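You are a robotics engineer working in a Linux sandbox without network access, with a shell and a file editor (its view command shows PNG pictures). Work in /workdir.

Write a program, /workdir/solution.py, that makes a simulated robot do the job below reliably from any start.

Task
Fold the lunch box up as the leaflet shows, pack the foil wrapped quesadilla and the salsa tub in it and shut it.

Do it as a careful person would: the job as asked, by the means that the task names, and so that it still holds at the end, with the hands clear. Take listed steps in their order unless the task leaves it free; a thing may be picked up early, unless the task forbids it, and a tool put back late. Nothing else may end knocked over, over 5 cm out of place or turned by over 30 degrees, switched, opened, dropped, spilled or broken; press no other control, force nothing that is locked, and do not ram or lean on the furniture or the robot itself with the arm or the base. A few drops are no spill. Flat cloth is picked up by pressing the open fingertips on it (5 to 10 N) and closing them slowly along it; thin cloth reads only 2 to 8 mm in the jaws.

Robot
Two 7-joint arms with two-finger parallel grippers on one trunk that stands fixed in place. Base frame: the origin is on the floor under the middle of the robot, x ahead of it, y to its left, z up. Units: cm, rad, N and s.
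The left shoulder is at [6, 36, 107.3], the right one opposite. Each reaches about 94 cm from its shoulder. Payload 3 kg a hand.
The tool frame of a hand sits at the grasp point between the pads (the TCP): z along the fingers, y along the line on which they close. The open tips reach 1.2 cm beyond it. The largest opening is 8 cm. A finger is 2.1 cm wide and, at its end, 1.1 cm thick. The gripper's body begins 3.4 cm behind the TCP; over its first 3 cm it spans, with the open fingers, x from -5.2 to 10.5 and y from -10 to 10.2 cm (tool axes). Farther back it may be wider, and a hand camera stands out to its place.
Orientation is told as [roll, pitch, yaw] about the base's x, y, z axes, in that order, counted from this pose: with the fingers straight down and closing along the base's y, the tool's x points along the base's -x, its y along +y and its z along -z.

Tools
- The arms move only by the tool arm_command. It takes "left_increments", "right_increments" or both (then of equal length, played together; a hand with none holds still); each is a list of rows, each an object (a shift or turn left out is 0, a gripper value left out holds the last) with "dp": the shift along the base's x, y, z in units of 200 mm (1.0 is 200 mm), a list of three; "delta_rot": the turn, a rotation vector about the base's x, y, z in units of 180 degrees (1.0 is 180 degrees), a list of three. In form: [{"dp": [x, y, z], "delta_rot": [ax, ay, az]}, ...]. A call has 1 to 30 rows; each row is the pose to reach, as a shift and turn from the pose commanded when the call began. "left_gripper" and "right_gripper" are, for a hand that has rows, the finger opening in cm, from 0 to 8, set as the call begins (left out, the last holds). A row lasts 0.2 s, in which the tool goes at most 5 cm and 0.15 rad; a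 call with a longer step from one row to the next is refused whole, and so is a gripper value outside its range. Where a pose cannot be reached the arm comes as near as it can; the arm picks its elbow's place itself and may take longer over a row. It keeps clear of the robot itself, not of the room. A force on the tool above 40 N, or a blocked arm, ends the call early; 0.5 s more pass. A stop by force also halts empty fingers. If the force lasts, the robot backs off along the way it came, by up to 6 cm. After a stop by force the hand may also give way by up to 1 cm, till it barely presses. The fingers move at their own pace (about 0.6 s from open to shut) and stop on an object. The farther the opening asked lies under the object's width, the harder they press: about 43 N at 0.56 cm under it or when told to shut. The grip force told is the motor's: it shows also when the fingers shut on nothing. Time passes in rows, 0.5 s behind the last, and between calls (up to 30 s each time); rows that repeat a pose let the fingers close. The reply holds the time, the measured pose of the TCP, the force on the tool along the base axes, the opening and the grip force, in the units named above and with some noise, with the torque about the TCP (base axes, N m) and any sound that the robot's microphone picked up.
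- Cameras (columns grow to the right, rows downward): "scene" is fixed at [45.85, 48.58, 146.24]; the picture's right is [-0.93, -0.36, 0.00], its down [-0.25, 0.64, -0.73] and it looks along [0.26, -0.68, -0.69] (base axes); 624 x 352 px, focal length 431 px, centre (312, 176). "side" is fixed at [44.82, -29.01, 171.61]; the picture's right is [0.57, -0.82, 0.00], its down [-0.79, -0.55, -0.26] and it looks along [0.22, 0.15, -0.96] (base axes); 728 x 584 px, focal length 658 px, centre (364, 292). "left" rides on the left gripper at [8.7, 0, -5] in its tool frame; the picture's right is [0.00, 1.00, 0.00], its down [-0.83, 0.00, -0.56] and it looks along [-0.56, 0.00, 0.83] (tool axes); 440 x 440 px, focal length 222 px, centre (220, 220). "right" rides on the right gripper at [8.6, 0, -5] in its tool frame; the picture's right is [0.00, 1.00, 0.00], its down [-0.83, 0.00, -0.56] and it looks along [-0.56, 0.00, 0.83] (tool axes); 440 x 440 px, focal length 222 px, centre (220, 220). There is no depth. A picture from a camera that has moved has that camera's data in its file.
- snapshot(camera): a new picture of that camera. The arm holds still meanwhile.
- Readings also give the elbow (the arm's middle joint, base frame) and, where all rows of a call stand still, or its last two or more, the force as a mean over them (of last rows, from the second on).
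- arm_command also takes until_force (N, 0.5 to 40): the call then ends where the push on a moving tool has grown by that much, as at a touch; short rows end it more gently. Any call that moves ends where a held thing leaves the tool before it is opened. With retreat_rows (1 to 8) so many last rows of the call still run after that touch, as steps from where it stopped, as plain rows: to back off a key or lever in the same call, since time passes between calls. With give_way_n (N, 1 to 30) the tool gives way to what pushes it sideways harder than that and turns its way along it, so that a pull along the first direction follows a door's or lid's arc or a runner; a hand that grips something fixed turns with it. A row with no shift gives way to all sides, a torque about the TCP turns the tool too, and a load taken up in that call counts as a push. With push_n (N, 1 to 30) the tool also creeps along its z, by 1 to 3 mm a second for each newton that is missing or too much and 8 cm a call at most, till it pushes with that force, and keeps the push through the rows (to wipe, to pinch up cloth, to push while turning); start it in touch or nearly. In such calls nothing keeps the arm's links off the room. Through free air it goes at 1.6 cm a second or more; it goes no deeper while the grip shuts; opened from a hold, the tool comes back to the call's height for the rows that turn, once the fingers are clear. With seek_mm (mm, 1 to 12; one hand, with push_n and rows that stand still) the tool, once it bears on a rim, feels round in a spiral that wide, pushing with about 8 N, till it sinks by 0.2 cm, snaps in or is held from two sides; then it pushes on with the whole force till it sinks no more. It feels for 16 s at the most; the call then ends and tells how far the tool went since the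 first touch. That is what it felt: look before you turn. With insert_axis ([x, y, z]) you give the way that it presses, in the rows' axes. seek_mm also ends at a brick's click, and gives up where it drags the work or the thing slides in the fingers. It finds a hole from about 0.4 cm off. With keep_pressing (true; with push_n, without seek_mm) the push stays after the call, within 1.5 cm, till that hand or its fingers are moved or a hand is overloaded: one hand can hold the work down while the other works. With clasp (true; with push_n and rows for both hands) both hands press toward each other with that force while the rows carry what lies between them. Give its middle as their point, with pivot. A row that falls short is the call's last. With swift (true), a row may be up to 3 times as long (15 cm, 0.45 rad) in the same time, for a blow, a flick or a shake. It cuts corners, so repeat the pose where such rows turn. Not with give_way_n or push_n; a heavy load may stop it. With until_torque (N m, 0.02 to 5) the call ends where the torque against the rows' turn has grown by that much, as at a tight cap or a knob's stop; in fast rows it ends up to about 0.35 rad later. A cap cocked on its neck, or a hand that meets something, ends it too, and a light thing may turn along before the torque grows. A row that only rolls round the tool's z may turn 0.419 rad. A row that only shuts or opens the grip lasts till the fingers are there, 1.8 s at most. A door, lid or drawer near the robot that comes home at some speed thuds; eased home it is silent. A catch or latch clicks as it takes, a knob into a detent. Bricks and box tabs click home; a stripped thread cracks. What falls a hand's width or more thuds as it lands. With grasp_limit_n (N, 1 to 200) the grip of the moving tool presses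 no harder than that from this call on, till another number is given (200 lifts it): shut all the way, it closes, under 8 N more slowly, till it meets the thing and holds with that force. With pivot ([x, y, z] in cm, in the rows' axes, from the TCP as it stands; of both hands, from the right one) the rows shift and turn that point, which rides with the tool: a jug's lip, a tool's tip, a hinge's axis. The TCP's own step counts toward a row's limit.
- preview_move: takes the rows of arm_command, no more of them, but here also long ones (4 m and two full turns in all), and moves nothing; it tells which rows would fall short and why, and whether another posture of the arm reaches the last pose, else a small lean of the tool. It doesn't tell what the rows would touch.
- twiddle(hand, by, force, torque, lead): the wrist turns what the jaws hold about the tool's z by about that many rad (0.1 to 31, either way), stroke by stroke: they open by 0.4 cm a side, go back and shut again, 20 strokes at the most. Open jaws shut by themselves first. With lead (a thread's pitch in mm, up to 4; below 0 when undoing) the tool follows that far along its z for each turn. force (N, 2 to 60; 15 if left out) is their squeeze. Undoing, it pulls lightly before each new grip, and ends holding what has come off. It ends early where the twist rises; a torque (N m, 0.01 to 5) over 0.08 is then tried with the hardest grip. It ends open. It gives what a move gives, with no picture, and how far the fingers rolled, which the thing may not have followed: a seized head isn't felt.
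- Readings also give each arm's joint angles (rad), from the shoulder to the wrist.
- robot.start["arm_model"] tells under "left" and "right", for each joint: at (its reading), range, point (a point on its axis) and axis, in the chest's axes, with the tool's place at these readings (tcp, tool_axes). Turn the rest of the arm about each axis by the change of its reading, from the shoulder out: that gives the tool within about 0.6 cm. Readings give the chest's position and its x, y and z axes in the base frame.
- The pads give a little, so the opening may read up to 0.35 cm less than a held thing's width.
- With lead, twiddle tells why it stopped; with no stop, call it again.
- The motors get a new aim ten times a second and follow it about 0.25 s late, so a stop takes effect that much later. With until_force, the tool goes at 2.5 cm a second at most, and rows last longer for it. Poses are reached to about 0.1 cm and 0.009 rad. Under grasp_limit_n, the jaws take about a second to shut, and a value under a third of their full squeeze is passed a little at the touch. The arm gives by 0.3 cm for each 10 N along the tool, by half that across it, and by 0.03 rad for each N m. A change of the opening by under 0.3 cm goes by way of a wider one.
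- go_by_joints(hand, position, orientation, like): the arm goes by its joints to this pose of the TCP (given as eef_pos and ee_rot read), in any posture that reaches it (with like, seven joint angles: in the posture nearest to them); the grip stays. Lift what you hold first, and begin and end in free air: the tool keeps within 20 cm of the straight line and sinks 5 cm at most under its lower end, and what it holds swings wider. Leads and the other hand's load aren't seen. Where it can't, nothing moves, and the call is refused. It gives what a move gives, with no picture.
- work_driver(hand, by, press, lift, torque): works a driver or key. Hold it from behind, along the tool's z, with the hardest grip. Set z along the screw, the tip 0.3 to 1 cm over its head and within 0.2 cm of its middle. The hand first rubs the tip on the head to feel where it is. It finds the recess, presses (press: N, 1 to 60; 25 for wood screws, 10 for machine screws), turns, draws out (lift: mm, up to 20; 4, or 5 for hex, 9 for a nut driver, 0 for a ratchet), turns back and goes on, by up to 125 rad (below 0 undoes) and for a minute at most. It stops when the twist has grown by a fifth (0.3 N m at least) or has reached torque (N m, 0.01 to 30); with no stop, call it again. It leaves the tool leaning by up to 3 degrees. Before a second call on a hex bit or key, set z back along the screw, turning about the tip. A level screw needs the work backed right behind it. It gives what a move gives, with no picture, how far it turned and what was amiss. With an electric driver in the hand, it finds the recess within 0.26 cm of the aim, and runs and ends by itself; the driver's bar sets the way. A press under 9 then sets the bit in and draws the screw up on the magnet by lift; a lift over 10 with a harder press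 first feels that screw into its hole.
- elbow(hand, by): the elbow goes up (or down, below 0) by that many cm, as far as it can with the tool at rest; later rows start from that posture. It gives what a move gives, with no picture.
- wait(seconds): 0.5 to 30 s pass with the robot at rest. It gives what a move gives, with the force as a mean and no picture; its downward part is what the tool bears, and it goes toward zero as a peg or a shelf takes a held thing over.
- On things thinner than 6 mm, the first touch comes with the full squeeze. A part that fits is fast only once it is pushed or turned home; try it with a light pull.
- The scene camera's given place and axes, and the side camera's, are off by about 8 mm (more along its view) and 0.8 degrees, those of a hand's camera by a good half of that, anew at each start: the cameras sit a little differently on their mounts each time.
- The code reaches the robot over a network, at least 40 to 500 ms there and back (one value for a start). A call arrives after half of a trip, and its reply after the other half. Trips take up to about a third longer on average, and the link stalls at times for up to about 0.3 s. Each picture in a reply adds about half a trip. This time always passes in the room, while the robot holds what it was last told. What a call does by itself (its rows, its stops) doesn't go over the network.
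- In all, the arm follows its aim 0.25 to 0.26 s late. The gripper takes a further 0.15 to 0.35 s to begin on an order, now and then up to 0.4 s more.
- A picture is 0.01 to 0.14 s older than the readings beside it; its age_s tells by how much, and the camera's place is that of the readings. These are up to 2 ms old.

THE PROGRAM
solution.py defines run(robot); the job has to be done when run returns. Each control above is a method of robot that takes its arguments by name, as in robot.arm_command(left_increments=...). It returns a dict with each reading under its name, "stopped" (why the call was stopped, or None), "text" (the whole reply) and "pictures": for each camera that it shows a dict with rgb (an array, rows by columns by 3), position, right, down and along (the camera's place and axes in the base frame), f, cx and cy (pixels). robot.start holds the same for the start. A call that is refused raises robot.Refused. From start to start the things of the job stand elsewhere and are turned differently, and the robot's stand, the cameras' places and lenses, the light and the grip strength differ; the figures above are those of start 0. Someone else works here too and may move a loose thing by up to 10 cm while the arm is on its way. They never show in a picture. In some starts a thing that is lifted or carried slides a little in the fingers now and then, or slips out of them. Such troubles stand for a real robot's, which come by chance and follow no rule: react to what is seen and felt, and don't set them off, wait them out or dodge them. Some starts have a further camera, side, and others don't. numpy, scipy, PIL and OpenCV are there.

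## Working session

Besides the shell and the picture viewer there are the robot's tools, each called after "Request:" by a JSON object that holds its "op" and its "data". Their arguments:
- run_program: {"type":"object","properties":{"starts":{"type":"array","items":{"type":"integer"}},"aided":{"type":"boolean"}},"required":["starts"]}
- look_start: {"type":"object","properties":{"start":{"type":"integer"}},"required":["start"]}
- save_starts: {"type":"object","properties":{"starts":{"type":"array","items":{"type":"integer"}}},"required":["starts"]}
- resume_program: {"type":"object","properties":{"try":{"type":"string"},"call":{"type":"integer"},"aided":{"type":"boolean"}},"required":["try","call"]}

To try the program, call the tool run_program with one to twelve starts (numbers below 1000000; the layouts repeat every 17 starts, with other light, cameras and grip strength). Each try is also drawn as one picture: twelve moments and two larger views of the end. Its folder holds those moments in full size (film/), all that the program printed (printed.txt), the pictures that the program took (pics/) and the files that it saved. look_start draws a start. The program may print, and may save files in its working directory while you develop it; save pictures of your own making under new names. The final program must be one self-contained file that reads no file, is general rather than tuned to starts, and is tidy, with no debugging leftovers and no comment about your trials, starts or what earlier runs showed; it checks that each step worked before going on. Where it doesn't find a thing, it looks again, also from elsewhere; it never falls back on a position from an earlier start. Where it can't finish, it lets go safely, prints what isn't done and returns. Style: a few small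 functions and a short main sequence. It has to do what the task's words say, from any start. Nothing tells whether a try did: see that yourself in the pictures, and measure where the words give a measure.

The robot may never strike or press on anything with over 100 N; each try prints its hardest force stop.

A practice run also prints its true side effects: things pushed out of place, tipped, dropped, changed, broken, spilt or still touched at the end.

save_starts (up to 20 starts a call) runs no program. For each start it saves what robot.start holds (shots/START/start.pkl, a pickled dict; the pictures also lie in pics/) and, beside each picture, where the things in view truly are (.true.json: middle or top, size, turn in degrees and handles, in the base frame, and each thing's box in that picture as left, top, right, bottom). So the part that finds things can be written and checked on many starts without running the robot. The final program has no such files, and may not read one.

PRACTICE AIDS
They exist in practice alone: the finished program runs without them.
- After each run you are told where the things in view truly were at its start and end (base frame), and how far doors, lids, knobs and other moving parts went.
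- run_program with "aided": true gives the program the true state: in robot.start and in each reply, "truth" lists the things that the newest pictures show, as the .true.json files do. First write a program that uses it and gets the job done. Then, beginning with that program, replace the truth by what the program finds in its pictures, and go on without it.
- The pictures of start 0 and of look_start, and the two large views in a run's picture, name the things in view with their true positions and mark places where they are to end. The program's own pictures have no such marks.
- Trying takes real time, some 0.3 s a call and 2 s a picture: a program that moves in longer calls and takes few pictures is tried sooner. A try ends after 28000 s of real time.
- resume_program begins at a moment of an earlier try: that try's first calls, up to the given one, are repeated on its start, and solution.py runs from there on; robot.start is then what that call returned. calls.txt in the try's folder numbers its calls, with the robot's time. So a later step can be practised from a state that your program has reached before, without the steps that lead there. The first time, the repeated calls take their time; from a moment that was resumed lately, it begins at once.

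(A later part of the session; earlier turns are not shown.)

```bash
cd /workdir; cat src/d_steps.py
```

```text
# ---------------------------------------------------------------- fingers on the card

def face(crease, flat, up, a, r):
    """The point r from the crease on the outside of a panel that is folded by a, and the outside's normal."""
    normal = sind(a) * flat - cosd(a) * up
    return crease + r * (cosd(a) * flat + sind(a) * up) + .15 * normal, normal


def bearing(frame, contact, turn, gap=0., toward=None, overlap=0.):
    """The pose in which a fingertip bears on a panel: the one that lies toward a direction, or else both, shut."""
    point, normal = contact
    sides = (-1, 1) if toward is None else (np.sign(turn[:, 1] @ toward),)
    finger = np.array([(x, k * (gap / 2 + back * (1.1 + .41 * d)), 1.2 - d)
                       for k in sides for x in (-1, 1) for back in (0, 1) for d in (0, 1.6)])
    tip = np.array([0, np.mean(sides) * (gap / 2 + (1.1 + .41 * overlap if overlap else .55)), 1.2 - overlap])
    return frame.pose(point + normal * ((tip - finger) @ turn.T @ normal).max(), turn, tip)


def standing(frame, u, v, w, turn):
    """The pose with the fingertips over (u, v) and their lowest corner at w."""
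    return frame.pose((u, v, w + .9 * abs(turn[2, 0])), turn)


def on_front(frame, u, lean, fold, depth=2.2, tipped=0.):
    """The pose that grips the front wall at this fold, with the floor tipped up about its back crease."""
    foot, a = np.array([u, 5.27 - 10.54 * cosd(tipped), .15 + 10.54 * sind(tipped)]), fold + tipped
    return frame.pose(foot + (4.93 - depth) * np.array([0, -cosd(a), sind(a)]), rot(X, 90 - a) @ hand(0, lean))


def grip_card(arm):
    arm.stay(grip=0)
    check(.12 < arm.gap < .6, 'the card is not in the fingers')


def stand_on(arm, frame, u, v, turn, newtons):
    arm.reach(standing(frame, u, v, .8, turn))
    arm.press(newtons)


def lift_off(arm, height=0.):
    arm.shift(1.6 * Z, step=.5)
    if height:
        arm.shift(height * Z)


# ---------------------------------------------------------------- making room

def feel_table(job):
    arm = job.right
    x, y, _ = min(job.box.frame.point(PRESS_POINTS.reshape(-1, 3)), key=lambda point: np.hypot(point[0] - 48, point[1] + 20))
    arm.fly(job.at(x, y).pose((0, 0, 2), hand(0)), 10 * Z, 0)
    arm.stay(15, push_n=6)
    check(arm.force[2] > 2, 'the table was not felt')
    job.sight.table = arm.pose[0][2] - 1.5
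    lift_off(arm)
    job.look(arm)


def get_bearings(job):
    """Finds the blank, then learns from it the table's height and how the cameras sit."""
    job.survey()
    job.sight.learn_wood(job.pictures)
    job.find_box(job.pictures, spread=180, calibrate=True)
    feel_table(job)
    job.find_box(job.pictures, spread=8, calibrate=True)
    job.edge, job.right_end = job.sight.table_sides(job.pictures)
    for food in job.food:
        job.find_food(food, job.pictures)


def grasp_turn(job, food):
    """The turn of the hand that closes across the food and keeps clear of the wall beside the table, or None."""
    outline = np.array([(10.5, 0), *product((-2.2, 2.2), (-10.2, 10.2)), *[(6.5 * cosd(a), 6.5 * sind(a)) for a in range(0, 360, 30)]])

    def cost(camera):
        skew = abs(wrap(2 * (camera - food.frame.yaw))) / 2 if food is job.quesadilla else 0
        clear = food.frame.origin[1] + (outline @ hand(camera)[1, :2]).min() > job.right_end - .7
        return skew / 15 + abs(camera - 180) / 200 if clear and skew < 20 else np.inf
    camera = min(range(96, 277), key=cost)
    return hand(camera) if cost(camera) < np.inf else None


def slide(arm, start, by, turn):
    """Shut fingertips come down on a thing's top and pull it along."""
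    for height in (9, 2.6):
        arm.fly((start + height * Z, turn), grip=0)
    arm.stay(12, push_n=3)
    arm.shift(by, step=.3, push_n=3)
    lift_off(arm)
    arm.fly((start + by + 9 * Z, turn), rise=False)


def pick(job, food):
    """Takes the food by its upper part, so that the hand need not go deep into the box."""
    arm, off_middle = job.right, .7 if food is job.quesadilla else 0

    def pose(height, turn):
        return food.frame.point((0, 0, height)) + off_middle * turn[:, 0], turn

    def still_there():
        return job.sight.fills_outline(food, *job.snap(arm, gap=arm.gap))
    for _ in range(8):
        before, turn = food.frame.origin, grasp_turn(job, food)
        cramped = max(job.right_end + 12 - before[1], 0) * Y
        place, turn = pose(11, hand(100) if turn is None else turn)
        arm.fly((place + cramped, turn), 3 * Z, 7.4)
        job.find_food(food, job.snap(arm))
        turn = grasp_turn(job, food)
        if np.linalg.norm(food.frame.origin - before) > 2.5:
            continue
        if turn is None:
            slide(arm, food.frame.point((0, 0, food.height)) - .8 * Y, 4 * Y, hand(96, -6))
            job.find_food(food, job.snap(arm))
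            continue
        arm.reach(pose(11, turn), pose(4, turn), step=3)
        if arm.feel(pose(food.height + .25, turn)) and still_there():
            arm.stay(3, grip=0, grasp_limit_n=15)
            if 3.5 < arm.gap < 5.2:
                job.carried = food
                return arm.shift(3 * Z, step=2)
            arm.stay(grip=7.4)
    raise Failed(f'the {food.name} is not in the fingers')


def carry_food(job, *path):
    for pose in path:
        job.right.move(pose, step=3)
        check(job.right.gap > 3, f'the {job.carried.name} slipped out')


def put(job, *path):
    """Lowers the food until it stands, and lets go."""
    arm = job.right
    arm.feel(*path)
    check(arm.gap > 3 and arm.pose[0][2] < path[-1][0][2] + 1.3, f'the {job.carried.name} was not set down')
    arm.stay(grip=arm.gap + .6, grasp_limit_n=200)
    job.carried = None
    arm.shift(4 * Z, step=1.5)


def lay_down(job):
    """Puts the carried food on a free place by the table's right end."""
    sight, food = job.sight, job.carried
    free = np.uint8(sight.map(job.pictures, 0, like_wood) > .4)
    for thing in job.food:
        outline = sight.cells(thing.corners(thing.frame, thing.folds)[0][0])
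        cv2.fillConvexPoly(free, outline, int(thing is food), shift=4)
        cv2.polylines(free, [outline], True, int(thing is food), 7, shift=4)
    y = max(job.right_end + 12, -43)
    room = cv2.distanceTransform(free, cv2.DIST_L2, 3)[:, np.searchsorted(sight.ys, y)] * sight.CELL
    x = sight.xs[(10 * np.minimum(room, 6) - abs(sight.xs - 50)).argmax()]
    food.frame = Frame((x, y, sight.table), 0)
    low, turn = food.frame.point((0, 0, food.height + .2)), hand(180)
    carry_food(job, (np.r_[x, y, job.right.aim[0][2]], turn), (low + 2 * Z, turn))
    put(job, (low, turn))
    job.right.shift(6 * Z)


def set_aside(job, food):
    """Moves food that lies within the sweep of the flaps out of it."""
    if food.corners(food.frame, food.folds)[0][..., 1].max() > -36.5:
        pick(job, food)
        lay_down(job)
        job.find_food(food, job.snap(job.right))


PRESS_POINTS = np.array([[(-12.5, 3, 0), (12.5, 3, 0)], [(0, -7.5, 0), (0, 17.5, 0)],
                         [(-12, -3, 0), (5, 16, 0)], [(12, -3, 0), (-5, 16, 0)]])


def drag(job, goal):
    """Two fingertips pull the blank along. It slips under them, so they go a quarter farther than it should."""
    start, middle = job.box.frame, np.array([0, 4, 0])
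    turn = np.clip(1.25 * wrap(goal.yaw - start.yaw), -50, 50)
    shift = 1.25 * (goal.point(middle) - start.point(middle))

    def frame_at(f):
        yaw = start.yaw + f * turn
        return Frame(start.point(middle) + f * shift - rot(Z, yaw) @ middle, yaw)

    def azimuth(pair):
        return np.degrees(np.arctan2(*(pair[0] - pair[1])[1::-1]))

    def awkward(pair):
        nearest = min(frame_at(f).point(pair)[:, 0].min() for f in (0, 1))
        return abs(wrap(start.yaw + azimuth(pair) + turn / 2 - 82)) + 20 * max(0, job.edge + 3 - nearest)
    pair = min([*PRESS_POINTS, *PRESS_POINTS[:, ::-1]], key=awkward)

    def pose(arm, f, w):
        frame, point = frame_at(f), pair[job.arms.index(arm)]
        lean = np.clip(56 - frame.point(point)[0], 0, 18)
        upright = frame.axes @ hand(azimuth(pair) + 90 + 90 * arm.side)
        return Frame(frame.point(point), 0).pose((0, 0, w + sind(lean)), rot(Y, lean) @ upright)
    for arm in job.arms:
        arm.fly(pose(arm, 0, 8), grip=0, elbow_out=3 - 4 * arm.side)
    job.play({arm: [pose(arm, 0, .7)] for arm in job.arms}, step=2)
    job.play({arm: [arm.aim] * 5 for arm in job.arms}, push_n=5)
    job.box.frame = frame_at(.5)
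    with suppress(Failed):
        job.play({arm: [pose(arm, f, arm.aim[0][2] - pose(arm, 0, 0)[0][2]) for f in np.linspace(0, 1, 8)[1:]]
                  for arm in job.arms}, step=.7, push_n=5)
        job.box.frame = frame_at(.8)
    job.play({arm: [(arm.aim[0] + (0, -arm.side * out, up), arm.aim[1]) for out, up in ((0, .3), (0, .6), (0, 2), (0, 8), (5, 22))]
              for arm in job.arms})


def bring_to_edge(job):
    """Turns the blank in the open, then lays it with its front wall over the table's edge."""
    for _ in range(12):
        for arm in job.arms:
            job.view(arm)
        job.find_box(job.snap(*job.arms), ('front', 'back') if job.box.folds['front'] else ())
        goal, (u, v, _) = job.at(job.edge + 7.2, -9), job.at(job.edge + 7.2, -9).local(job.box.frame.origin)
        turn = abs(wrap(goal.yaw - job.box.frame.yaw))
        if turn < 4 and abs(u) < 1.5 and abs(v) < .8:
            return
        drag(job, goal if turn < 25 else job.at(max(job.edge + 13, 40), -11))
    raise Failed('the blank does not follow the fingers')


# ---------------------------------------------------------------- front and back walls

def lift_front(job):
    """The right hand holds the blank down while a pad of the left lifts the overhanging wall, then grips it."""
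    left, right = job.arms
    frame, turn = job.frame(left), rot(X, 17) @ hand(0, -8)

    def pad(a, overlap, bite, gap=7.):
        r = 4.93 - bite
        edge = face(np.array([6.1, -5.27, .15]), -Y, Z, a, r)[0]
        return frame.pose(edge + overlap * rot(X, 17) @ -Z, turn, (0, -np.sign(turn[1, 1]) * gap / 2, 1.2))
    left.fly(pad(0, -3.5, -2.5), 6 * Z, 7, elbow_out=7)
    right.fly(standing(job.frame(right), 6, 5.8, 4, hand(0, -6)), 4 * Z, 8, elbow_out=None)
    right.reach(standing(job.frame(right), 6, 5.8, .8, hand(0, -6)))
    left.reach(*[pad(0, 1.2, bite) for bite in (-1.5, -.6, .4)], step=.5)
    right.press(26)
    job.box.frame = Frame(frame.point((0, .5, 0)), frame.yaw)
    frame = job.frame(left)
    lifting = (0, 1.2, 0), (12, 1.2, .2), (25, 1.2, .15), (40, 1.63, .1), (60, 2.2, .1)
    left.move(*[pad(a, *keyed(a, lifting)) for a in (3, 7, 12, 18, 25, 32, 39, 46, 53, 60, 67)], step=1)
    for gap in (4.5, 2, 0):
        left.move(pad(69, 2.2, 0, max(gap, .3)), grip=gap)
    check(.12 < left.gap < .9, 'the front wall is not in the fingers')
    job.holder = left


def raise_front(job):
    """Creases the back wall by tipping the floor up, and folds the front wall far over so that it stays up."""
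    left, right = job.arms
    bring_to_edge(job)
    lift_front(job)
    frame, turn = job.frame(right), hand(270, 30)

    def wall(fold, tipped=0):
        return on_front(frame.of(left), 6.1, -8, fold, tipped=tipped)
    lift_off(right)
    right.move(standing(frame, 11.4, 12, 3, hand(0)), standing(frame, 11.4, 12, 3, turn), standing(frame, 11.4, 7.8, 1.5, turn))
    stand_on(right, frame, 11.4, 7.8, turn, 14)
    left.move(*[wall(69 - a, a) for a in (*range(0, 69, 4), *range(60, 19, -5))], step=1.5)
    lift_off(right)
    right.move(standing(frame, 11.4, 10, 8, turn), standing(frame, 11.4, 20, 14, turn))
    left.move(*[wall(a, 4) for a in (65, 80, 90, 100, 108, 115, 108, 100)], step=1.5)
    nearer = np.clip(frame.origin[0] - 45.7, 0, 2) * -X
    left.move(*[(wall(a, 4)[0] + f * nearer, wall(a, 4)[1]) for a, f in ((90, .4), (80, .8), (68, 1))], step=1)
    job.box.frame = Frame(frame.origin + nearer, frame.yaw)
    release(job)
    job.look(right, dict(front=60, back=19))
    check(job.box.folds['front'] > 45 and job.box.folds['back'] > 9, 'the walls did not take their creases')


def raise_back(job):
    """The left hand pins a side flap while the right sweeps the lid, and with it the back wall, far over."""
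    left, right = job.arms
    frame, turn, start = job.frame(right), hand(270, 20), job.box.folds['back']
    crease = np.array([3.5, 5.27, .15])

    def by_edge(a, overlap, behind=0):
        return frame.pose(face(crease + behind * Y, Y, Z, a, 19.7)[0], turn, (1, 0, 1.2 - overlap))

    def by_face(a, r=None):
        return frame.pose(face(crease, Y, Z, a, r or np.interp(a, (75, 110, 140), (17.7, 16, 12)))[0], turn, (1, 0, 1.2))
    left.fly(standing(frame.of(left), 17, 0, 4, hand(0, -8)), 7 * Z, 6, elbow_out=5)
    stand_on(left, frame.of(left), 17, 0, hand(0, -8), 20)
    overlap = np.clip(19.7 * sind(start) - 1.5, 1.5, 4)
    right.fly(frame.offset(by_edge(start, 0), (8, 0, 12)), grip=0)
    right.fly(by_edge(start, -3, 1.5), 5 * Z)
    right.move(by_edge(start, overlap, 1.5))
    right.move(*[by_edge(a, np.interp(a, (start, 70), (overlap, 2))) for a in np.linspace(start, 70, 12)],
               *[by_face(a) for a in range(75, 141, 5)], step=2.5)
    right.move(by_face(146), step=.5)
    right.move(*[by_face(a) for a in range(140, 64, -5)], by_face(65, 23), step=3)
    lift_off(left, 9)
    job.look(right, dict(front=60, back=70, lid=0))
    check(job.box.folds['back'] > 55, 'the back wall does not stay up')


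# ---------------------------------------------------------------- ears and side walls

# Grips on the front wall: the place along it, the hand's lean, the wall's fold, the depth and the elbow's place.
CARRYING, LEANING, UPRIGHT = (5.2, -4, 80, 2.2, 7), (5.2, -29, 82, 2.2, None), (3.6, -2, 80, 2.2, 8)
LOCKED = (4.2, -33, 88, 1.8, -2)


def release(job):
    if job.holder:
        job.holder.let_go(7)
        job.box.folds['front'] = 88 if job.grip is LOCKED else 62
        job.holder = job.grip = None


def swing_front(job, fold):
    """Turns the holder about the front crease till the wall stands at this fold."""
    frame, (p, R) = job.box.frame, job.holder.aim
    crease, turn = frame.point((0, -5.27, .15)), frame.axes @ rot(X, job.box.folds['front'] - fold) @ frame.axes.T
    job.holder.move((crease + turn @ (p - crease), turn @ R), turn=.06)
    job.box.folds['front'] = fold


def take_hold(job, arm, grip):
    (u, lean, fold, depth, *posture), frame = grip, job.frame(arm)
    first, via, gap = (fold, frame.axes @ (5, -5, 4), 3) if grip is LOCKED else (76, 3 * Z, 6)
    arm.fly(on_front(frame, u, lean, first, -1), via, gap, *posture)
    arm.reach(on_front(frame, u, lean, first, depth), step=2)
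    if gap > 3:
        arm.stay(grip=3)
    grip_card(arm)
    arm.shift(max(arm.force[2] - 2, 0) / 33 * Z)
    job.holder, job.grip, job.box.folds['front'] = arm, grip, first
    swing_front(job, fold)


def carry_box(job, goal):
    start, (p, R) = job.box.frame, job.holder.aim
    end = goal.point(start.local(p)), goal.axes @ start.axes.T @ R
< truncated lines 337-372 >
...lean, roll, r, up = keyed(a, table)
    k, fold = (1 if wall == 'back' else -1), job.box.folds[wall]
    if table is BACK_EAR:
        lean += .35 * (88 - fold) * np.clip(a / 60 - 1, 0, 1)
    contact = face(np.array([8, k * (5.27 + up * cosd(fold)), .15 + up * sind(fold)]), X, rot(X, k * fold) @ Z, a, r)
    return bearing(job.frame(arm), contact, hand(camera, lean, roll), gap, contact[1] if gap else None)


def start_back_ear(job, arm):
    """A pad reaches in behind the ear, under the lid's wing, and turns it out to where shut fingers can get at it."""
    frame = job.frame(arm)
    path = [on_ear(job, arm, 'back', a, BACK_EAR_PAD, 7) for a in (-18, *range(-10, 101, 10), *range(90, 49, -10))]
    arm.fly(frame.offset(path[0], (5, 0, 3)), 5 * Z, 7, elbow_out=4 - 6 * arm.side)
    arm.move(frame.offset(path[0], (2.5, 0, .5)), path[0], step=3)
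    arm.move(*path[1:], frame.offset(path[-1], (2, 0, 5.5)), step=1.5)
    job.box.folds[arm.name + ' back ear'] = 50


def fold_ear(job, arm, wall, table, start, top, **posture):
    """Folds an ear over to top; it springs back to about half of that."""
    frame = job.frame(arm)
    path = [on_ear(job, arm, wall, a, table) for a in np.linspace(start, top, 16)]
    first = frame.offset(path[0], (0, -1.2 * (start == 0), 0))
    arm.fly(frame.offset(first, (3, 0, 6)), grip=0, **posture)
    arm.move(frame.offset(first, (1, 0, 4)), first, step=3)
    arm.move(*path, *path[-3:], step=1.2)
    back = [on_ear(job, arm, wall, a, table) for a in np.linspace(top, .42 * top, 8)]
    arm.move(*back, frame.offset(back[-1], (1, 0, 5)), step=2.5)
    job.box.folds[f'{arm.name} {wall} ear'] = .51 * top


def on_flap(a, r, v):
    return face(np.array([8.33, v, .15]), X, Z, a, r)


def crease_flap(job, arm, folds, top):
    """The holder lifts the box so that a finger gets under the side flap's end, which is then folded up to top."""
    frame, holder, turn, usual = job.frame(arm), job.holder, hand(0, -28), job.box.folds['front']
    swing_front(job, folds[0])
    p, R = holder.aim

    def lifted(f):
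        return p + 4.3 * f * Z, frame.axes @ rot(-Y, 6 * f) @ frame.axes.T @ R

    def under(point, overlap):
        return frame.pose(point, turn, (-1, 0, 1.2 - overlap))

    def by_edge(a, overlap, out=0):
        return under((8.33 + 10.75 * cosd(a) + out, -3, .15 + 10.75 * sind(a)), overlap)
    holder.move(lifted(1), step=1)
    arm.fly(under((21, -3, 6.3), -2), 3 * Z, 0, elbow_out=4 - 6 * arm.side)
    arm.move(under((21, -3, 6.3), 3.5), under((19.7, -3, 6.3), 3.5), step=2)
    fractions = np.linspace(0, 1, 8)
    job.play({arm: [under((19.5 - 2.9 * f ** 1.5, -3, 6.3 + .8 * f), 3.3) for f in fractions],
              holder: [lifted(1 - f) for f in fractions]}, step=.7)
    arm.move(*[by_edge(a, np.interp(a, (40, 70), (3.3, 2))) for a in range(45, 71, 5)], step=1.5)
    swing_front(job, folds[1])
    over = [bearing(frame, on_flap(a, 9, -3), turn) for a in np.linspace(72, top, 6)]
    arm.move(*over, *over[::-1], by_edge(60, 2), by_edge(50, 2), by_edge(42, 2, 1.5), by_edge(42, -5, 1.5), step=1.5)
    swing_front(job, usual)
    job.look(arm, {arm.name + ' side': 45, 'back': job.box.folds['back']})
    check(job.box.folds[arm.name + ' side'] > 30, 'the side flap does not stay up')


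def roll_in(job, arm):
    """One finger stands the side flap up and rolls it over the ears, then the other closes on it from outside."""
    frame = job.frame(arm)

    def inner_wall(a):
        rim = min(.75 * a, 70)
        crease = np.array([8.33 - .7 * sind(rim), -.7, 5.24 + .7 * cosd(rim)])
        contact = face(crease, Z, -X, a, np.interp(a, (90, 145), (3.5, 3.4)))
        return bearing(frame, contact, hand(270, 0, np.interp(a, (40, 100), (20, 4))), 5, -X)
    job.clicks, start = 0, min(job.box.folds[arm.name + ' side'] - 6, 46)
    up = [bearing(frame, on_flap(a, 10.75, -.7), hand(270, 0, 20), 5, -X, 1.6) for a in np.linspace(start, 90, 8)]
    arm.fly(frame.offset(up[0], 1.5 * X), 6 * Z, 5, elbow_out=1 - 3 * arm.side)
    arm.move(*up, step=1.5)
    arm.move(*[inner_wall(a) for a in range(10, 141, 10)], step=1)
    arm.move(frame.pose((8, -.7, 1.9), hand(270, 0, 2)), step=.5)
    for gap in (3.2, 1.4):
        arm.stay(grip=gap)


def click_home(job, arm):
    """Pinches the double wall and presses on its rim with the palm. Tells whether the tabs clicked into the floor."""
    arm.reach(job.frame(arm).pose((8, -.7, 1.15), hand(270)), step=.3)
    arm.stay(3, grip=.85)
    arm.stay(14, push_n=28)
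    arm.stay(3, grip=3)
    if job.clicks < 2:
        arm.shift(1.2 * Z)
        arm.stay(grip=1.4)
        return False
    arm.stay(10, push_n=28)
    arm.shift(8 * Z)
    locked = [f'{arm.name} {panel}' for panel in ('side', 'rim', 'inner', 'front ear', 'back ear')]
    job.box.folds.update(dict.fromkeys(locked, 90), front=88, back=88)
    return True


FIRST_PLACE, SECOND_PLACE, LAST_PLACE = (53, -10), (54, -17), (48, -5)


def fold_right_ears(job):
    arm = job.right
    hold_box(job, job.left, LEANING, FIRST_PLACE)
    if job.box.folds['right back ear'] < 30:
        start_back_ear(job, arm)
    fold_ear(job, arm, 'front', FRONT_EAR, 0, 165, elbow_out=-2)
    job.look(arm, dict(back=job.box.folds['back']))
    fold_ear(job, arm, 'back', BACK_EAR, 30, 165, elbow_out=-12, twist=2)
    job.view(arm, rise=False)


def crease_right_flap(job):
    hold_box(job, job.left, LEANING, FIRST_PLACE)
    crease_flap(job, job.right, (78, 72), 112)


def fold_left_ears(job):
    arm = job.left
    hold_box(job, job.right, UPRIGHT, FIRST_PLACE)
    fold_ear(job, arm, 'front', FRONT_EAR, 0, 145, elbow_out=10)


def lock_right_side(job):
    """The left hand keeps both walls upright, by the back wall and the front ear, while the right rolls its side in.

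    The rim only drops between the walls when the front wall leans out a little, so the left hand eases off for that.
    """
    left, right = job.arms
    frame = hold_box(job, right, UPRIGHT, FIRST_PLACE)

    def clamp(u, v, w):
        return frame.pose((u, v, w), hand(180, 75), (-1.05, 4, 1.2))
    swing_front(job, 90)
    left.fly(clamp(14, 11, 7.5), 4 * Z, 8, elbow_out=4)
    left.move(clamp(8.6, 11, 6.2), clamp(8.6, 6.4, 6.2), step=1.5)
    left.reach(clamp(8.1, 5.55, 5.6), step=.6)
    left.bear_down(15)
    release(job)
    job.holder, (seat, turn) = left, left.pose
    job.look(right, {'front': 92, 'back': 87, 'right side': job.box.folds['right side']})
    check(min(job.box.folds['front'], job.box.folds['back']) > 81, 'the walls are not held upright')
    roll_in(job, right)
    for ease in (.3, .4, .2, .5, .3, .1):
        left.aim = left.pose
        left.reach((np.r_[left.aim[0][:2], seat[2] + ease], turn))
        if click_home(job, right):
            left.shift(1.5 * Z, step=.5)
            left.move(frame.offset(left.aim, (7, 1, 1)), frame.offset(left.aim, (10, 1, 9)))
            job.holder = None
            return
        left.bear_down(15)
    raise Failed('the tabs did not click home')


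def crease_left_flap(job):
    arm = job.left
    hold_box(job, job.right, LOCKED, SECOND_PLACE)
    if job.box.folds['left back ear'] < 30:
        start_back_ear(job, arm)
    fold_ear(job, arm, 'back', BACK_EAR, 35, 163, elbow_out=None)
    fold_ear(job, arm, 'front', FRONT_EAR_LOCKED, 55, 168, elbow_out=10)
    crease_flap(job, arm, (88, 88), 88)


def lock_left_side(job):
    """The tabs drag on the floor here, so the hand first pinches them into place with a slight lift."""
    arm = job.left
    hold_box(job, job.right, LOCKED, SECOND_PLACE)
    roll_in(job, arm)
    release(job)
    arm.shift(.4 * Z, step=.1, grip=.85)
    arm.stay(grip=1.4)
    check(any(click_home(job, arm) for _ in range(5)), 'the tabs did not click home')


# ---------------------------------------------------------------- packing and shutting

def place_box(job):
    """Carries the open box to where both hands can get at it from the sides."""
    hold_box(job, job.left, LOCKED, LAST_PLACE)
    release(job)


def pack(job, food):
    """The quesadilla goes right up to the back wall, which leaves room for the tuck flap in front of it."""
    arm, (u, v, w) = job.right, (2.1, .1, 1.2) if food is job.quesadilla else (-2.5, -.3, 2.1)
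    job.view(job.left, 17.5)
    pick(job, food)
    turn = hand(270)
    carry_food(job, job.frame(arm).pose((20, -1, 4), turn))
    frame = job.look(job.left, fly=False).of(arm)
    carry_food(job, *[frame.pose(place, turn) for place in ((15, -.9, 7.5), (u, -.9, 7.5))])
    put(job, *[frame.pose(place, turn) for place in ((u, -.9, w + .6), (u, v, w + .5), (u, v, w))])
    job.packed.append(food)
    arm.move(frame.pose((u, -2, 9), turn), frame.pose((22, -3, 9), turn))


HINGE = np.array([0, 5.53, 5.18])


def along_lid(a):
    return np.array([0, -sind(a), cosd(a)])


def fold_wing(job, arm):
    """From the side, one finger turns the lid's wing in, and both then pinch it flat against the lid."""
    frame, turn = job.frame(arm), hand(180, 70)
    crease = HINGE + 6.5 * along_lid(-3) + 7.2 * X
    path = [bearing(frame, face(crease, X, -Y, a, 3), turn, 4, -Y) for a in (*range(0, 91, 10), *range(99, 136, 9))]
    arm.fly(frame.offset(path[0], (5, 1.2, 0)), 6 * Z, 4, elbow_out=2 - 2 * arm.side)
    arm.move(frame.offset(path[0], 1.2 * Y), *path, step=1.5)
    arm.move(*[frame.pose(crease + (-2.5, -.2, 0), turn)] * 6, step=.5, grip=0, grasp_limit_n=15)
    check(.35 < arm.gap < 2.2, 'the wing is not in the fingers')
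    job.holder, job.box.folds[arm.name + ' wing'] = arm, 103


def leave_wing(job, arm):
    arm.stay(grip=5, grasp_limit_n=200)
    arm.move(job.frame(arm).offset(arm.aim, (8, 0, 1)), step=2)


def astride(frame, lid, flap, roll):
    """One finger on the lid and the other on its tuck flap, which that sets to the given fold."""
    turn = rot(X, roll) @ hand(0, -8)
    reach = 10.17 + .15 * np.tan(np.radians(flap / 2)) - 3.5 * sind(flap - 90 + lid - roll) / sind(flap)
    return frame.pose(HINGE + X + reach * along_lid(lid) + .15 * along_lid(lid - 90), turn, (0, np.sign(turn[1, 1]) * 1.75, 1.2))


# For each angle of the lid: the tuck flap's fold and the hand's roll.
SHUTTING = (-3, 110, -30), (60, 112, 15), (68, 110, 14), (76, 100, 9), (84, 92, 3), (91.5, 90, 0)


def fold_wings(job):
    left, right = job.arms
    frame = job.look(left, dict(lid=job.box.folds['lid']))
    top = [frame.pose(HINGE + 3.5 * X + r * along_lid(-3), hand(0, -12)) for r in (15.6, 11.6)]
    left.fly(top[0], 3 * Z, 4, elbow_out=5)
    left.move(top[1], step=2)
    grip_card(left)
    fold_wing(job, right)
    left.let_go(5, 4)
    left.move(frame.offset(left.aim, 18 * X))
    fold_wing(job, left)
    leave_wing(job, right)


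def tuck_lid(job):
    """The right hand folds the tuck flap and leads it in behind the front wall; the left holds lid, then box, still."""
    left, right = job.arms
    if job.holder is not left:
        check(job.box.folds['lid'] < 20, 'the lid hangs half open')
        fold_wing(job, left)
    frame = job.look(right, dict(lid=0))
    crease, turn = HINGE + X + 10.17 * along_lid(-3), rot(X, -30) @ hand(0, -8)
    path = [bearing(frame, face(crease, along_lid(-3), along_lid(87), a, 3.3), turn, 3.5, -Y) for a in range(0, 101, 10)]
    right.fly(frame.offset(path[0], 1.5 * Y), 5 * Z, 3.5)
    right.move(*path, astride(frame, *SHUTTING[0]), step=1.5)
    leave_wing(job, left)

    def rim(u, w):
        return job.frame(left).pose((u, -1, w), hand(180, 80), (-1.05, 0, 1.2))

    def close(*angles):
        right.move(*[astride(frame, a, *keyed(a, SHUTTING)) for a in angles], step=1.2)
    left.move(rim(15, 10), rim(8.3, 7), step=2.5)
    left.reach(rim(8.15, 5.9))
    left.bear_down(12)
    close(*range(0, 51, 5))
    left.find_aim()
    left.move(*[frame.of(left).offset(left.aim, by) for by in ((0, 0, .4), (.3, 0, .8), (8, 0, 3))], step=2)
    close(55, 60, 63, 66, 69, 72, 76, 80, 84, 88, 90)
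    lift_off(right, 8)
    left.move(frame.of(left).offset(left.aim, (2, 0, 16)))
    job.holder = None


def see_lid_down(job):
    box = job.box
    job.view(job.right)
    guesses = [(box.frame, {**box.folds, 'lid': a, 'tuck': 90}) for a in (92, 60, 40, 20, 0)]
    check(job.sight.best_fit(box, job.snap(job.right), (), guesses) > .5 and box.folds['lid'] > 70, 'the lid sprang open')


def shut_lid(job):
    """Tucks the lid in, presses it down, feels its height and sees that it stays."""
    arm = job.right
    if job.box.folds['lid'] < 70:
        tuck_lid(job)
    see_lid_down(job)
    arm.fly(job.frame(arm).pose((0, -3.2, 7.5), hand(0, -8)), 4 * Z, 0)
    arm.stay(14, push_n=8)
    height = arm.pose[0][2] - 1.2 - job.sight.table
    lift_off(arm)
    check(height < 5.7, 'the lid is not right down')
    see_lid_down(job)


# ---------------------------------------------------------------- the job

def clear_hands(job):
    """Frees both hands from the box, the one that holds it last, and puts down any food."""
    if job.right.gap < 3:
        job.carried = None
    for arm in sorted(job.arms, key=lambda arm: arm is job.holder):
        arm.find_aim()
        if arm is job.left or not job.carried:
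            arm.stay(grip=arm.gap + 2.5 if arm.gap > .12 else 0, grasp_limit_n=200)
        arm.shift(Z, step=.5)
        arm.shift(-6 * arm.aim[1][:, 2], step=2)
        arm.shift(max(0, job.sight.table + (10 if job.carried else 24) - arm.aim[0][2]) * Z)
    job.holder = job.grip = None
    if job.carried:
        lay_down(job)


def recover(job):
    """Lets go and looks the table over afresh."""
    clear_hands(job)
    if job.edge:
        job.survey()
        creases = 'front', 'back', 'lid', 'left side', 'right side'
        check(job.sight.find_again(job.box, job.pictures, creases), 'the box is not in sight')
        for food in job.food:
            if food not in job.packed:
                job.find_food(food, job.pictures)


def attempt(job, step, *arguments):
    """Does a step, with three more tries if it fails. Returns None, or the last problem."""
    problem = None
    for _ in range(4):
        try:
            if problem:
                recover(job)
            return step(job, *arguments)
        except Failed as failure:
            problem = failure
    return problem


def run(robot):
    job = Job(robot)
    steps = [(get_bearings,), *[(set_aside, food) for food in job.food], (raise_front,), (raise_back,),
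             (fold_right_ears,), (crease_right_flap,), (fold_left_ears,), (lock_right_side,),
             (crease_left_flap,), (lock_left_side,), (place_box,), *[(pack, food) for food in job.food],
             (fold_wings,), (shut_lid,)]
    for number, step in enumerate(steps):
        problem = attempt(job, *step)
        if problem:
            with suppress(Failed):
                clear_hands(job)
            print(f'Stopped: {problem}. Not done:', ', '.join(s[0].__name__.replace('_', ' ') for s in steps[number:]))
            return
    print('The lunch box is folded, packed and shut.')
```

```bash
cd /workdir; sed -n 330,378p src/d_steps.py; cat src/probe.py; cat mkd.sh mk2.sh ov.sh st.sh res.sh
```

```text
    job.holder, job.grip, job.box.folds['front'] = arm, grip, first
    swing_front(job, fold)


def carry_box(job, goal):
    start, (p, R) = job.box.frame, job.holder.aim
    end = goal.point(start.local(p)), goal.axes @ start.axes.T @ R
    job.holder.move((p + .4 * Z, R), goal.offset(end, .4 * Z), step=2.5, turn=.08)
    job.holder.move(end, step=.2)
    job.box.frame = goal


def hold_box(job, arm, grip, place):
    """Has the arm hold the box by its front wall at this place. Returns the box's frame for the other arm."""
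    goal = job.at(*place)

    def off():
        return np.linalg.norm(job.box.frame.origin - goal.origin) + abs(wrap(job.box.frame.yaw - goal.yaw)) / 3
    for _ in range(4):
        if (job.holder, job.grip) != (arm, grip):
            release(job)
            job.park(arm.other)
            job.look(arm, {crease: job.box.folds[crease] for crease in ('front', 'back')})
            take_hold(job, arm, grip if grip is LOCKED or off() < 4 else CARRYING)
        if off() > 2.5:
            carry_box(job, goal)
        if job.grip is grip:
            frame = job.look(arm.other, dict(back=job.box.folds['back']))
            if off() < 2.5:
                return frame
    raise Failed('the box does not stay at its place')


# For each angle of an ear: the hand's camera, lean and roll, and the finger's place along and up the ear.
BACK_EAR_PAD = ((-18, 5, -30, 0, 4.2, 2.8), (0, 0, -30, 0, 4.1, 2.8), (30, -15, -30, 8, 3.8, 2.7),
                (60, -65, -30, 15, 3.6, 2.7), (90, -75, -28, 20, 3.6, 2.8))
BACK_EAR = (40, -80, -31, 12, 3.6, 2.8), (80, -88, -31, 14, 3.5, 2.8), (120, -95, -26, 20, 3.3, 3), (168, -98, -23, 23, 3.1, 3)
FRONT_EAR = (0, -20, -22, 0, 3.3, 2.2),
FRONT_EAR_LOCKED = (0, -30, -22, 10, 3.3, 2.6), (70, -60, -22, 20, 3.3, 2.8)


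def on_ear(job, arm, wall, a, table, gap=0.):
    camera, lean, roll, r, up = keyed(a, table)
    k, fold = (1 if wall == 'back' else -1), job.box.folds[wall]
    if table is BACK_EAR:
        lean += .35 * (88 - fold) * np.clip(a / 60 - 1, 0, 1)
    contact = face(np.array([8, k * (5.27 + up * cosd(fold)), .15 + up * sind(fold)]), X, rot(X, k * fold) @ Z, a, r)
    return bearing(job.frame(arm), contact, hand(camera, lean, roll), gap, contact[1] if gap else None)



# ---------------------------------------------------------------- DEV PROBE
import pickle, sys
np.set_printoptions(precision=2, suppress=True, linewidth=200)
LOG = open('log.txt', 'w'); TRUTH = {}; FRESH = set(); COUNT = [0]; LAST = {}
def say(*a): print(*a, file=LOG, flush=True)
def note(r):
    t = r.get('truth')
    if t:
        if isinstance(t, dict): t = t.get('things', t)
        TRUTH.update({x['name']: x for x in t}); FRESH.clear(); FRESH.update(x['name'] for x in t)
def abbr(n): return ''.join(w[0] for w in n[10:].split()).upper() if n != 'lunch box lid' else 'LID'
def truebox(): t = TRUTH['lunch box']; return Frame([*t['centre'][:2], 74.], t['yaw'])
def angles():
    if 'lunch box' not in TRUTH: return ''
    b = TRUTH['lunch box']
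    return ' '.join(f"{abbr(n)}={t['now']:.0f}{'' if n in FRESH else '?'}" for n, t in sorted(TRUTH.items()) if 'now' in t and abs(t['now']) > 1.5) + f" @{b['centre'][0]},{b['centre'][1]},{b['yaw']:.0f}" + (f" tilt{b['tilt']}" if b['tilt'] else '') + foods()
def foods():
    o = ''
    for n, k in (('foil wrapped quesadilla', 'Q'), ('salsa tub', 'T')):
        if n in FRESH:
            l = truebox().local(np.array(TRUTH[n]['centre']))
            if abs(l[0]) < 9 and abs(l[1]) < 7: o += f' {k}({l[0]:.1f},{l[1]:.1f},{l[2]:.1f})'
            elif STEP[0] in (1, 2, 12, 13): o += f" {k}{TRUTH[n]['centre']}{TRUTH[n]['yaw']:.0f}"
    return o
def caller():
    f = sys._getframe(2)
    while f.f_back and (f.f_code.co_qualname.startswith(('Rig.', 'Arm.', '_', 'Job.call', 'Job.snap', 'Job.look', 'Job.view', 'Job.park', 'Job.find', 'grip_card', 'lift_off', 'stand_on', 'carry_food')) or f.f_code.co_name[0] == '<'): f = f.f_back
    return f'{f.f_code.co_name}:{f.f_lineno-f.f_code.co_firstlineno}'
_call0 = Rig.call
def _call(self, control, **a):
    if not COUNT[0]: note(self.robot.start)
    where = caller()
    try: stopped = _call0(self, control, **a)
    except Failed as e: say('   REFUSED', where, str(e)[:300]); raise
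    COUNT[0] += 1; r = self.reply; note(r); o = f'[{COUNT[0]}] {where}'; f = lambda v, n=2: ' '.join(f'{x:.{n}f}' for x in v)
    for arm in self.arms:
        p, F = arm.pose[0], arm.force
        if arm.name in LAST and np.linalg.norm(p-LAST[arm.name][0]) < .05 and np.linalg.norm(F) < 2.5 and abs(arm.gap-LAST[arm.name][1]) < .2: continue
        LAST[arm.name] = p, arm.gap
        if 'lunch box' in TRUTH: B = truebox().of(arm); p, F = B.local(p), F @ B.axes
        o += f' {arm.name[0]}[{f(p, 1)}] F[{f(F, 1)}] g{arm.gap:.2f}'
        q = arm.reading('joint angles')
        if abs(q[4]) > 2.4 or q[5] < -.45: o += f' q[{f(q, 1)}]'
    extra = [l for l in r['text'].split('\n') if ':' not in l[:22] and not l.startswith(('left_', 'right_', 'stops so far')) and 'joints allow' not in l and l]
    say(o, '|', angles(), *re.findall('heard.*', r['text']))
    if stopped: say('   STOP', stopped[:130], '|', ' '.join(extra)[len(stopped):][:300], *[f(arm.reading('joint angles'), 1) for arm in self.arms if 'blocked' in stopped])
    elif extra and control == 'arm_command': say('   NOTE', ' '.join(extra)[:300])
    if control == 'snapshot':
        keep = {k: v for k, v in r.items() if k not in ('text', 'truth', 'pictures')}
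        pickle.dump(dict(where=where, picture=r['pictures'][a['camera']], camera=a['camera'], reply=keep, truth=dict(TRUTH), fresh=set(FRESH)), open(f'look{COUNT[0]:03d}.pkl', 'wb'))
    return stopped
Rig.call = _call

OVERRIDE = False; RETRY = True
NAMES={'front':'front wall','back':'back wall','lid':'lid','tuck':'tuck flap',**{f'{s} {a}':f'{s} {b}' for s in('left','right') for a,b in (('side','outer wall'),('rim','wall top'),('inner','inner wall'),('front ear','front ear'),('back ear','back ear'),('wing','lid wing'))}}
def truefold(c): return TRUTH.get('lunch box '+NAMES[c], {}).get('now', 0.)
_fit0 = Sight.fit
def _fit(self, thing, pictures, creases=(), **k):
    if sys._getframe(1).f_code.co_name == 'best_fit': return _fit0(self, thing, pictures, creases, **k)
    prior = dict(frame=(*thing.frame.origin, thing.frame.yaw), folds=dict(thing.folds), creases=list(creases), error=dict(self.error), wood=dict(self.wood), table=self.table, thing=thing.name, options=k)
    pickle.dump(prior, open(f'fit{COUNT[0]:03d}_{thing.name[:4]}.pkl', 'wb'))
    q = _fit0(self, thing, pictures, creases, **k); n = {'quesadilla': 'foil wrapped quesadilla'}.get(thing.name, thing.name); t = TRUTH.get(n)
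    o = f'   FIT {caller()} {thing.name} q={q:.2f}'
    if t:
        B = Frame([*t['centre'][:2], 74.], t['yaw']); o += f" err {B.local(thing.frame.origin)} {wrap(thing.frame.yaw-B.yaw):.1f}{'' if n in FRESH else '?'} prior {B.local(np.array(prior['frame'][:3]))[:2]}"
        o += ''.join(f' {c} {thing.folds[c]:.0f}/{truefold(c):.0f}' for c in creases)
        if OVERRIDE and n == 'lunch box' and len(pictures) == 1:
            thing.frame = Frame([*t['centre'][:2], self.table], t['yaw']); thing.folds.update({c: truefold(c) for c in creases}); q = .9
    else: o += f' at {thing.frame.origin} {wrap(thing.frame.yaw):.0f} ' + ''.join(f' {c} {thing.folds[c]:.0f}' for c in creases)
    say(o); return q
Sight.fit = _fit
_again0 = Sight.find_again
def _again(self, thing, pictures, creases):
    pickle.dump(dict(frame=(*thing.frame.origin, thing.frame.yaw), folds=dict(thing.folds), creases=list(creases), error=dict(self.error), wood=dict(self.wood), table=self.table, thing=thing.name, options={}), open(f'fit{COUNT[0]:03d}_lunc.pkl', 'wb'))
    ok = _again0(self, thing, pictures, creases); B = truebox()
    say('   FIT recover lunch box', ok, B.local(thing.frame.origin), round(wrap(thing.frame.yaw-B.yaw)), *[f'{c} {thing.folds[c]:.0f}/{truefold(c):.0f}' for c in creases]); return ok
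Sight.find_again = _again
_Failed0 = Failed.__init__
def _Failed(self, *a): _Failed0(self, *a); say('   FAILED', caller(), str(a[0])[:200])
Failed.__init__ = _Failed
_attempt0 = attempt
STATE = None; STEP = [-1]; LAST_STEP = 99
def fr(f): return None if f is None else (*map(float, f.origin), float(f.yaw))
def state_of(job):
    S = job.sight
    return dict(step=STEP[0], call=COUNT[0], error={k: v.tolist() for k, v in S.error.items()}, wood={k: float(v) for k, v in S.wood.items()}, table=float(S.table),
                box=fr(job.box.frame), folds={k: float(v) for k, v in job.box.folds.items()}, food=[fr(f.frame) for f in job.food], edge=job.edge and float(job.edge), right_end=job.right_end and float(job.right_end),
                holder=job.holder and job.holder.name, grip=next((n for n in ('CARRYING', 'LEANING', 'UPRIGHT', 'LOCKED') if globals()[n] is job.grip), None), packed=len(job.packed),
                aims={a.name: (a.aim[0].tolist(), a.aim[1].tolist()) for a in job.arms}, readings={k: np.asarray(v).tolist() for k, v in job.reply.items() if k.startswith(('left_', 'right_'))})
def restore(job, s):
    S = job.sight; S.error = {k: np.array(v) for k, v in s['error'].items()}; S.wood, S.table = s['wood'], s['table']; F = lambda f: Frame(f[:3], f[3])
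    job.box.frame = F(s['box']); job.box.folds.update(s['folds']); job.edge, job.right_end = s['edge'], s['right_end']
    for f, x in zip(job.food, s['food']): f.frame = F(x)
    job.holder = s['holder'] and getattr(job, s['holder']); job.grip = s['grip'] and globals()[s['grip']]; job.packed = list(job.food[:s['packed']]); COUNT[0] = s['call']
    for a in job.arms: a.aim = tuple(map(np.array, s['aims'][a.name]))
    note(job.robot.start)
_Rig0 = Rig.__init__
def _Rig(self, robot):
    if STATE:
        robot.start = {**STATE['readings'], 'time_s': 0, 'arm_model': STATE['arm_model'], 'chest position': [0, 0, 107.3], **robot.start}
    _Rig0(self, robot)
Rig.__init__ = _Rig
def attempt(job, step, *a):
    STEP[0] += 1
    if STATE and STEP[0] < STATE['step'] or STEP[0] > LAST_STEP: return
    if STATE and STEP[0] == STATE['step']: restore(job, STATE)
    open(f'state{STEP[0]:02d}.txt', 'w').write(repr({**state_of(job), 'arm_model': job.robot.start['arm_model']}))
    say('==', STEP[0], step.__name__, 't', job.reply['time_s'])
    if RETRY: return _attempt0(job, step, *a)
    try: step(job, *a)
    except Failed as e: return e
#!/bin/bash
cd /workdir; ./mk2.sh src/a_core.py src/b_sight.py src/c_job.py src/d_steps.py src/probe.py "$@"
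#!/bin/bash
cd /workdir; cat "$@" > solution.py; python3 -m py_compile solution.py
#!/bin/bash
# ov.sh RUNNO: overview of all starts of a run
for d in /workdir/runs/$1_start*; do echo "#### $(basename $d): $(tail -1 $d/printed.txt | cut -c1-110)"
awk '/^==/{s=$2" "$3} /^\[/{n=$1; last=$0} /FAILED|STOP|REFUSED|FIT recover lunch/{ if ($0 !~ /force on the tool changed/ && $0 !~ /FAILED.*stopped in row/) print "   ", s, n, substr($0,4,120)} END{sub(/.*\| /,"",last); gsub(/\?/,"",last); print "    END", n, last}' $d/log.txt | cut -c1-190 | head -${2:-9}; done
#!/bin/bash
# st.sh RUN STEP [grep pattern]: that step's log, compact
sed -n "/^== $2 /,/^== $(($2+1)) /p" /workdir/runs/$1/log.txt | grep -E "${3:-.}" | sed -E "${4:-}" | sed -E 's/\?//g; s/the commanded pose.*//' | cut -c1-230
#!/bin/bash
# res.sh RUN STEP [LAST_STEP] [extra files]: build a dev solution that starts at that step of that run
cd /workdir; (echo "STATE = $(cat runs/$1/state$(printf %02d $2).txt)"; echo "LAST_STEP = ${3:-99}") > /tmp/state.py; ./mkd.sh /tmp/state.py "${@:4}"; grep -o "'call': [0-9]*" /tmp/state.py
```

```bash
cd /workdir; cat dev/food.py; ls runs | tail -30
```

```text
"""offline check of find_food on all close pictures and surveys"""
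import sys; sys.path.insert(0,'/workdir/dev')
exec(open('/workdir/dev/v.py').read()); exec(open('/workdir/src/c_job.py').read())
import os
def cases(runs):
    for d in sorted(sum([glob.glob(f'/workdir/runs/{r}_start*') for r in runs],[])):
        if not os.path.exists(d+'/state01.txt'): continue
        st=eval(open(d+'/state01.txt').read()); log=open(d+'/log.txt').read()
        steps=[(int(m[1]),int(m[2])) for m in re.finditer(r'== (\d+) .*\n\[(\d+)\]',log)]
        for f in sorted(glob.glob(d+'/look*.pkl')):
            n=int(f[-7:-4]); L=pickle.load(open(f,'rb'))
            if not L['where'].startswith(('pick','set_aside')): continue
            s=max([a for a,b in steps if b<=n],default=0)
            if s in (1,2,12,13): yield d,n,s,st,L
def make(st,L,s):
    job=Job.__new__(Job); S=job.sight=Sight(); S.error={k:np.array(v) for k,v in st['error'].items()}; S.wood,S.table=st['wood'],st['table']
    job.box=Thing('lunch box',lunch_box(),trueframe(L['truth'])); job.box.folds=truefolds(L['truth'])
    job.quesadilla,job.tub=job.food=Thing('quesadilla',QUESADILLA),Thing('salsa tub',TUB); job.edge,job.right_end=st['edge'],st['right_end']; job.packed=[]
    return job
if __name__=='__main__':
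    bad=tot=0
    for d,n,s,st,L in cases(sys.argv[1].split(',')):
        job=make(st,L,s); k=0 if s in(1,12) else 1; food=job.food[k]; names=('foil wrapped quesadilla','salsa tub'); T=trueframe(L['truth'],names[k])
        for f,nm in zip(job.food,names): f.frame=trueframe(L['truth'],nm)
        food.frame=Frame(T.origin+(3,4,0),T.yaw+20)
        out=[]; s0,f0=job.sight.search,job.sight.fit
        def search(*a,**kw): r=s0(*a,**kw); out.append(f's{r[0]:.2f}@{np.linalg.norm((r[1].origin-T.origin)[:2]):.0f}'); return r
        def fit(*a,**kw): r=f0(*a,**kw); out.append(f'q{r:.2f}'); return r
        job.sight.search,job.sight.fit=search,fit
        try: job.find_food(food,[pic(L)]); e=np.linalg.norm((food.frame.origin-T.origin)[:2])
        except Failed: e=99
        tot+=1; bad+=e>.4
        if e>.4 or len(out)>2 or any(float(o[1:5])<.7 for o in out): print(os.path.basename(d),n,food.name,f'e={e:.2f}',*out)
    print(bad,'bad of',tot)
091_start4
091_start7
091_start9
092_start1
092_start10
092_start11
092_start12
092_start15
092_start16
092_start4
092_start5
092_start6
092_start7
092_start8
092_start9
093_start10
093_start7
093_start8
094_start34
094_start36
094_start37
094_start40
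094_start41
094_start42
094_start43
094_start44
094_start45
094_start46
094_start47
094_start48
```

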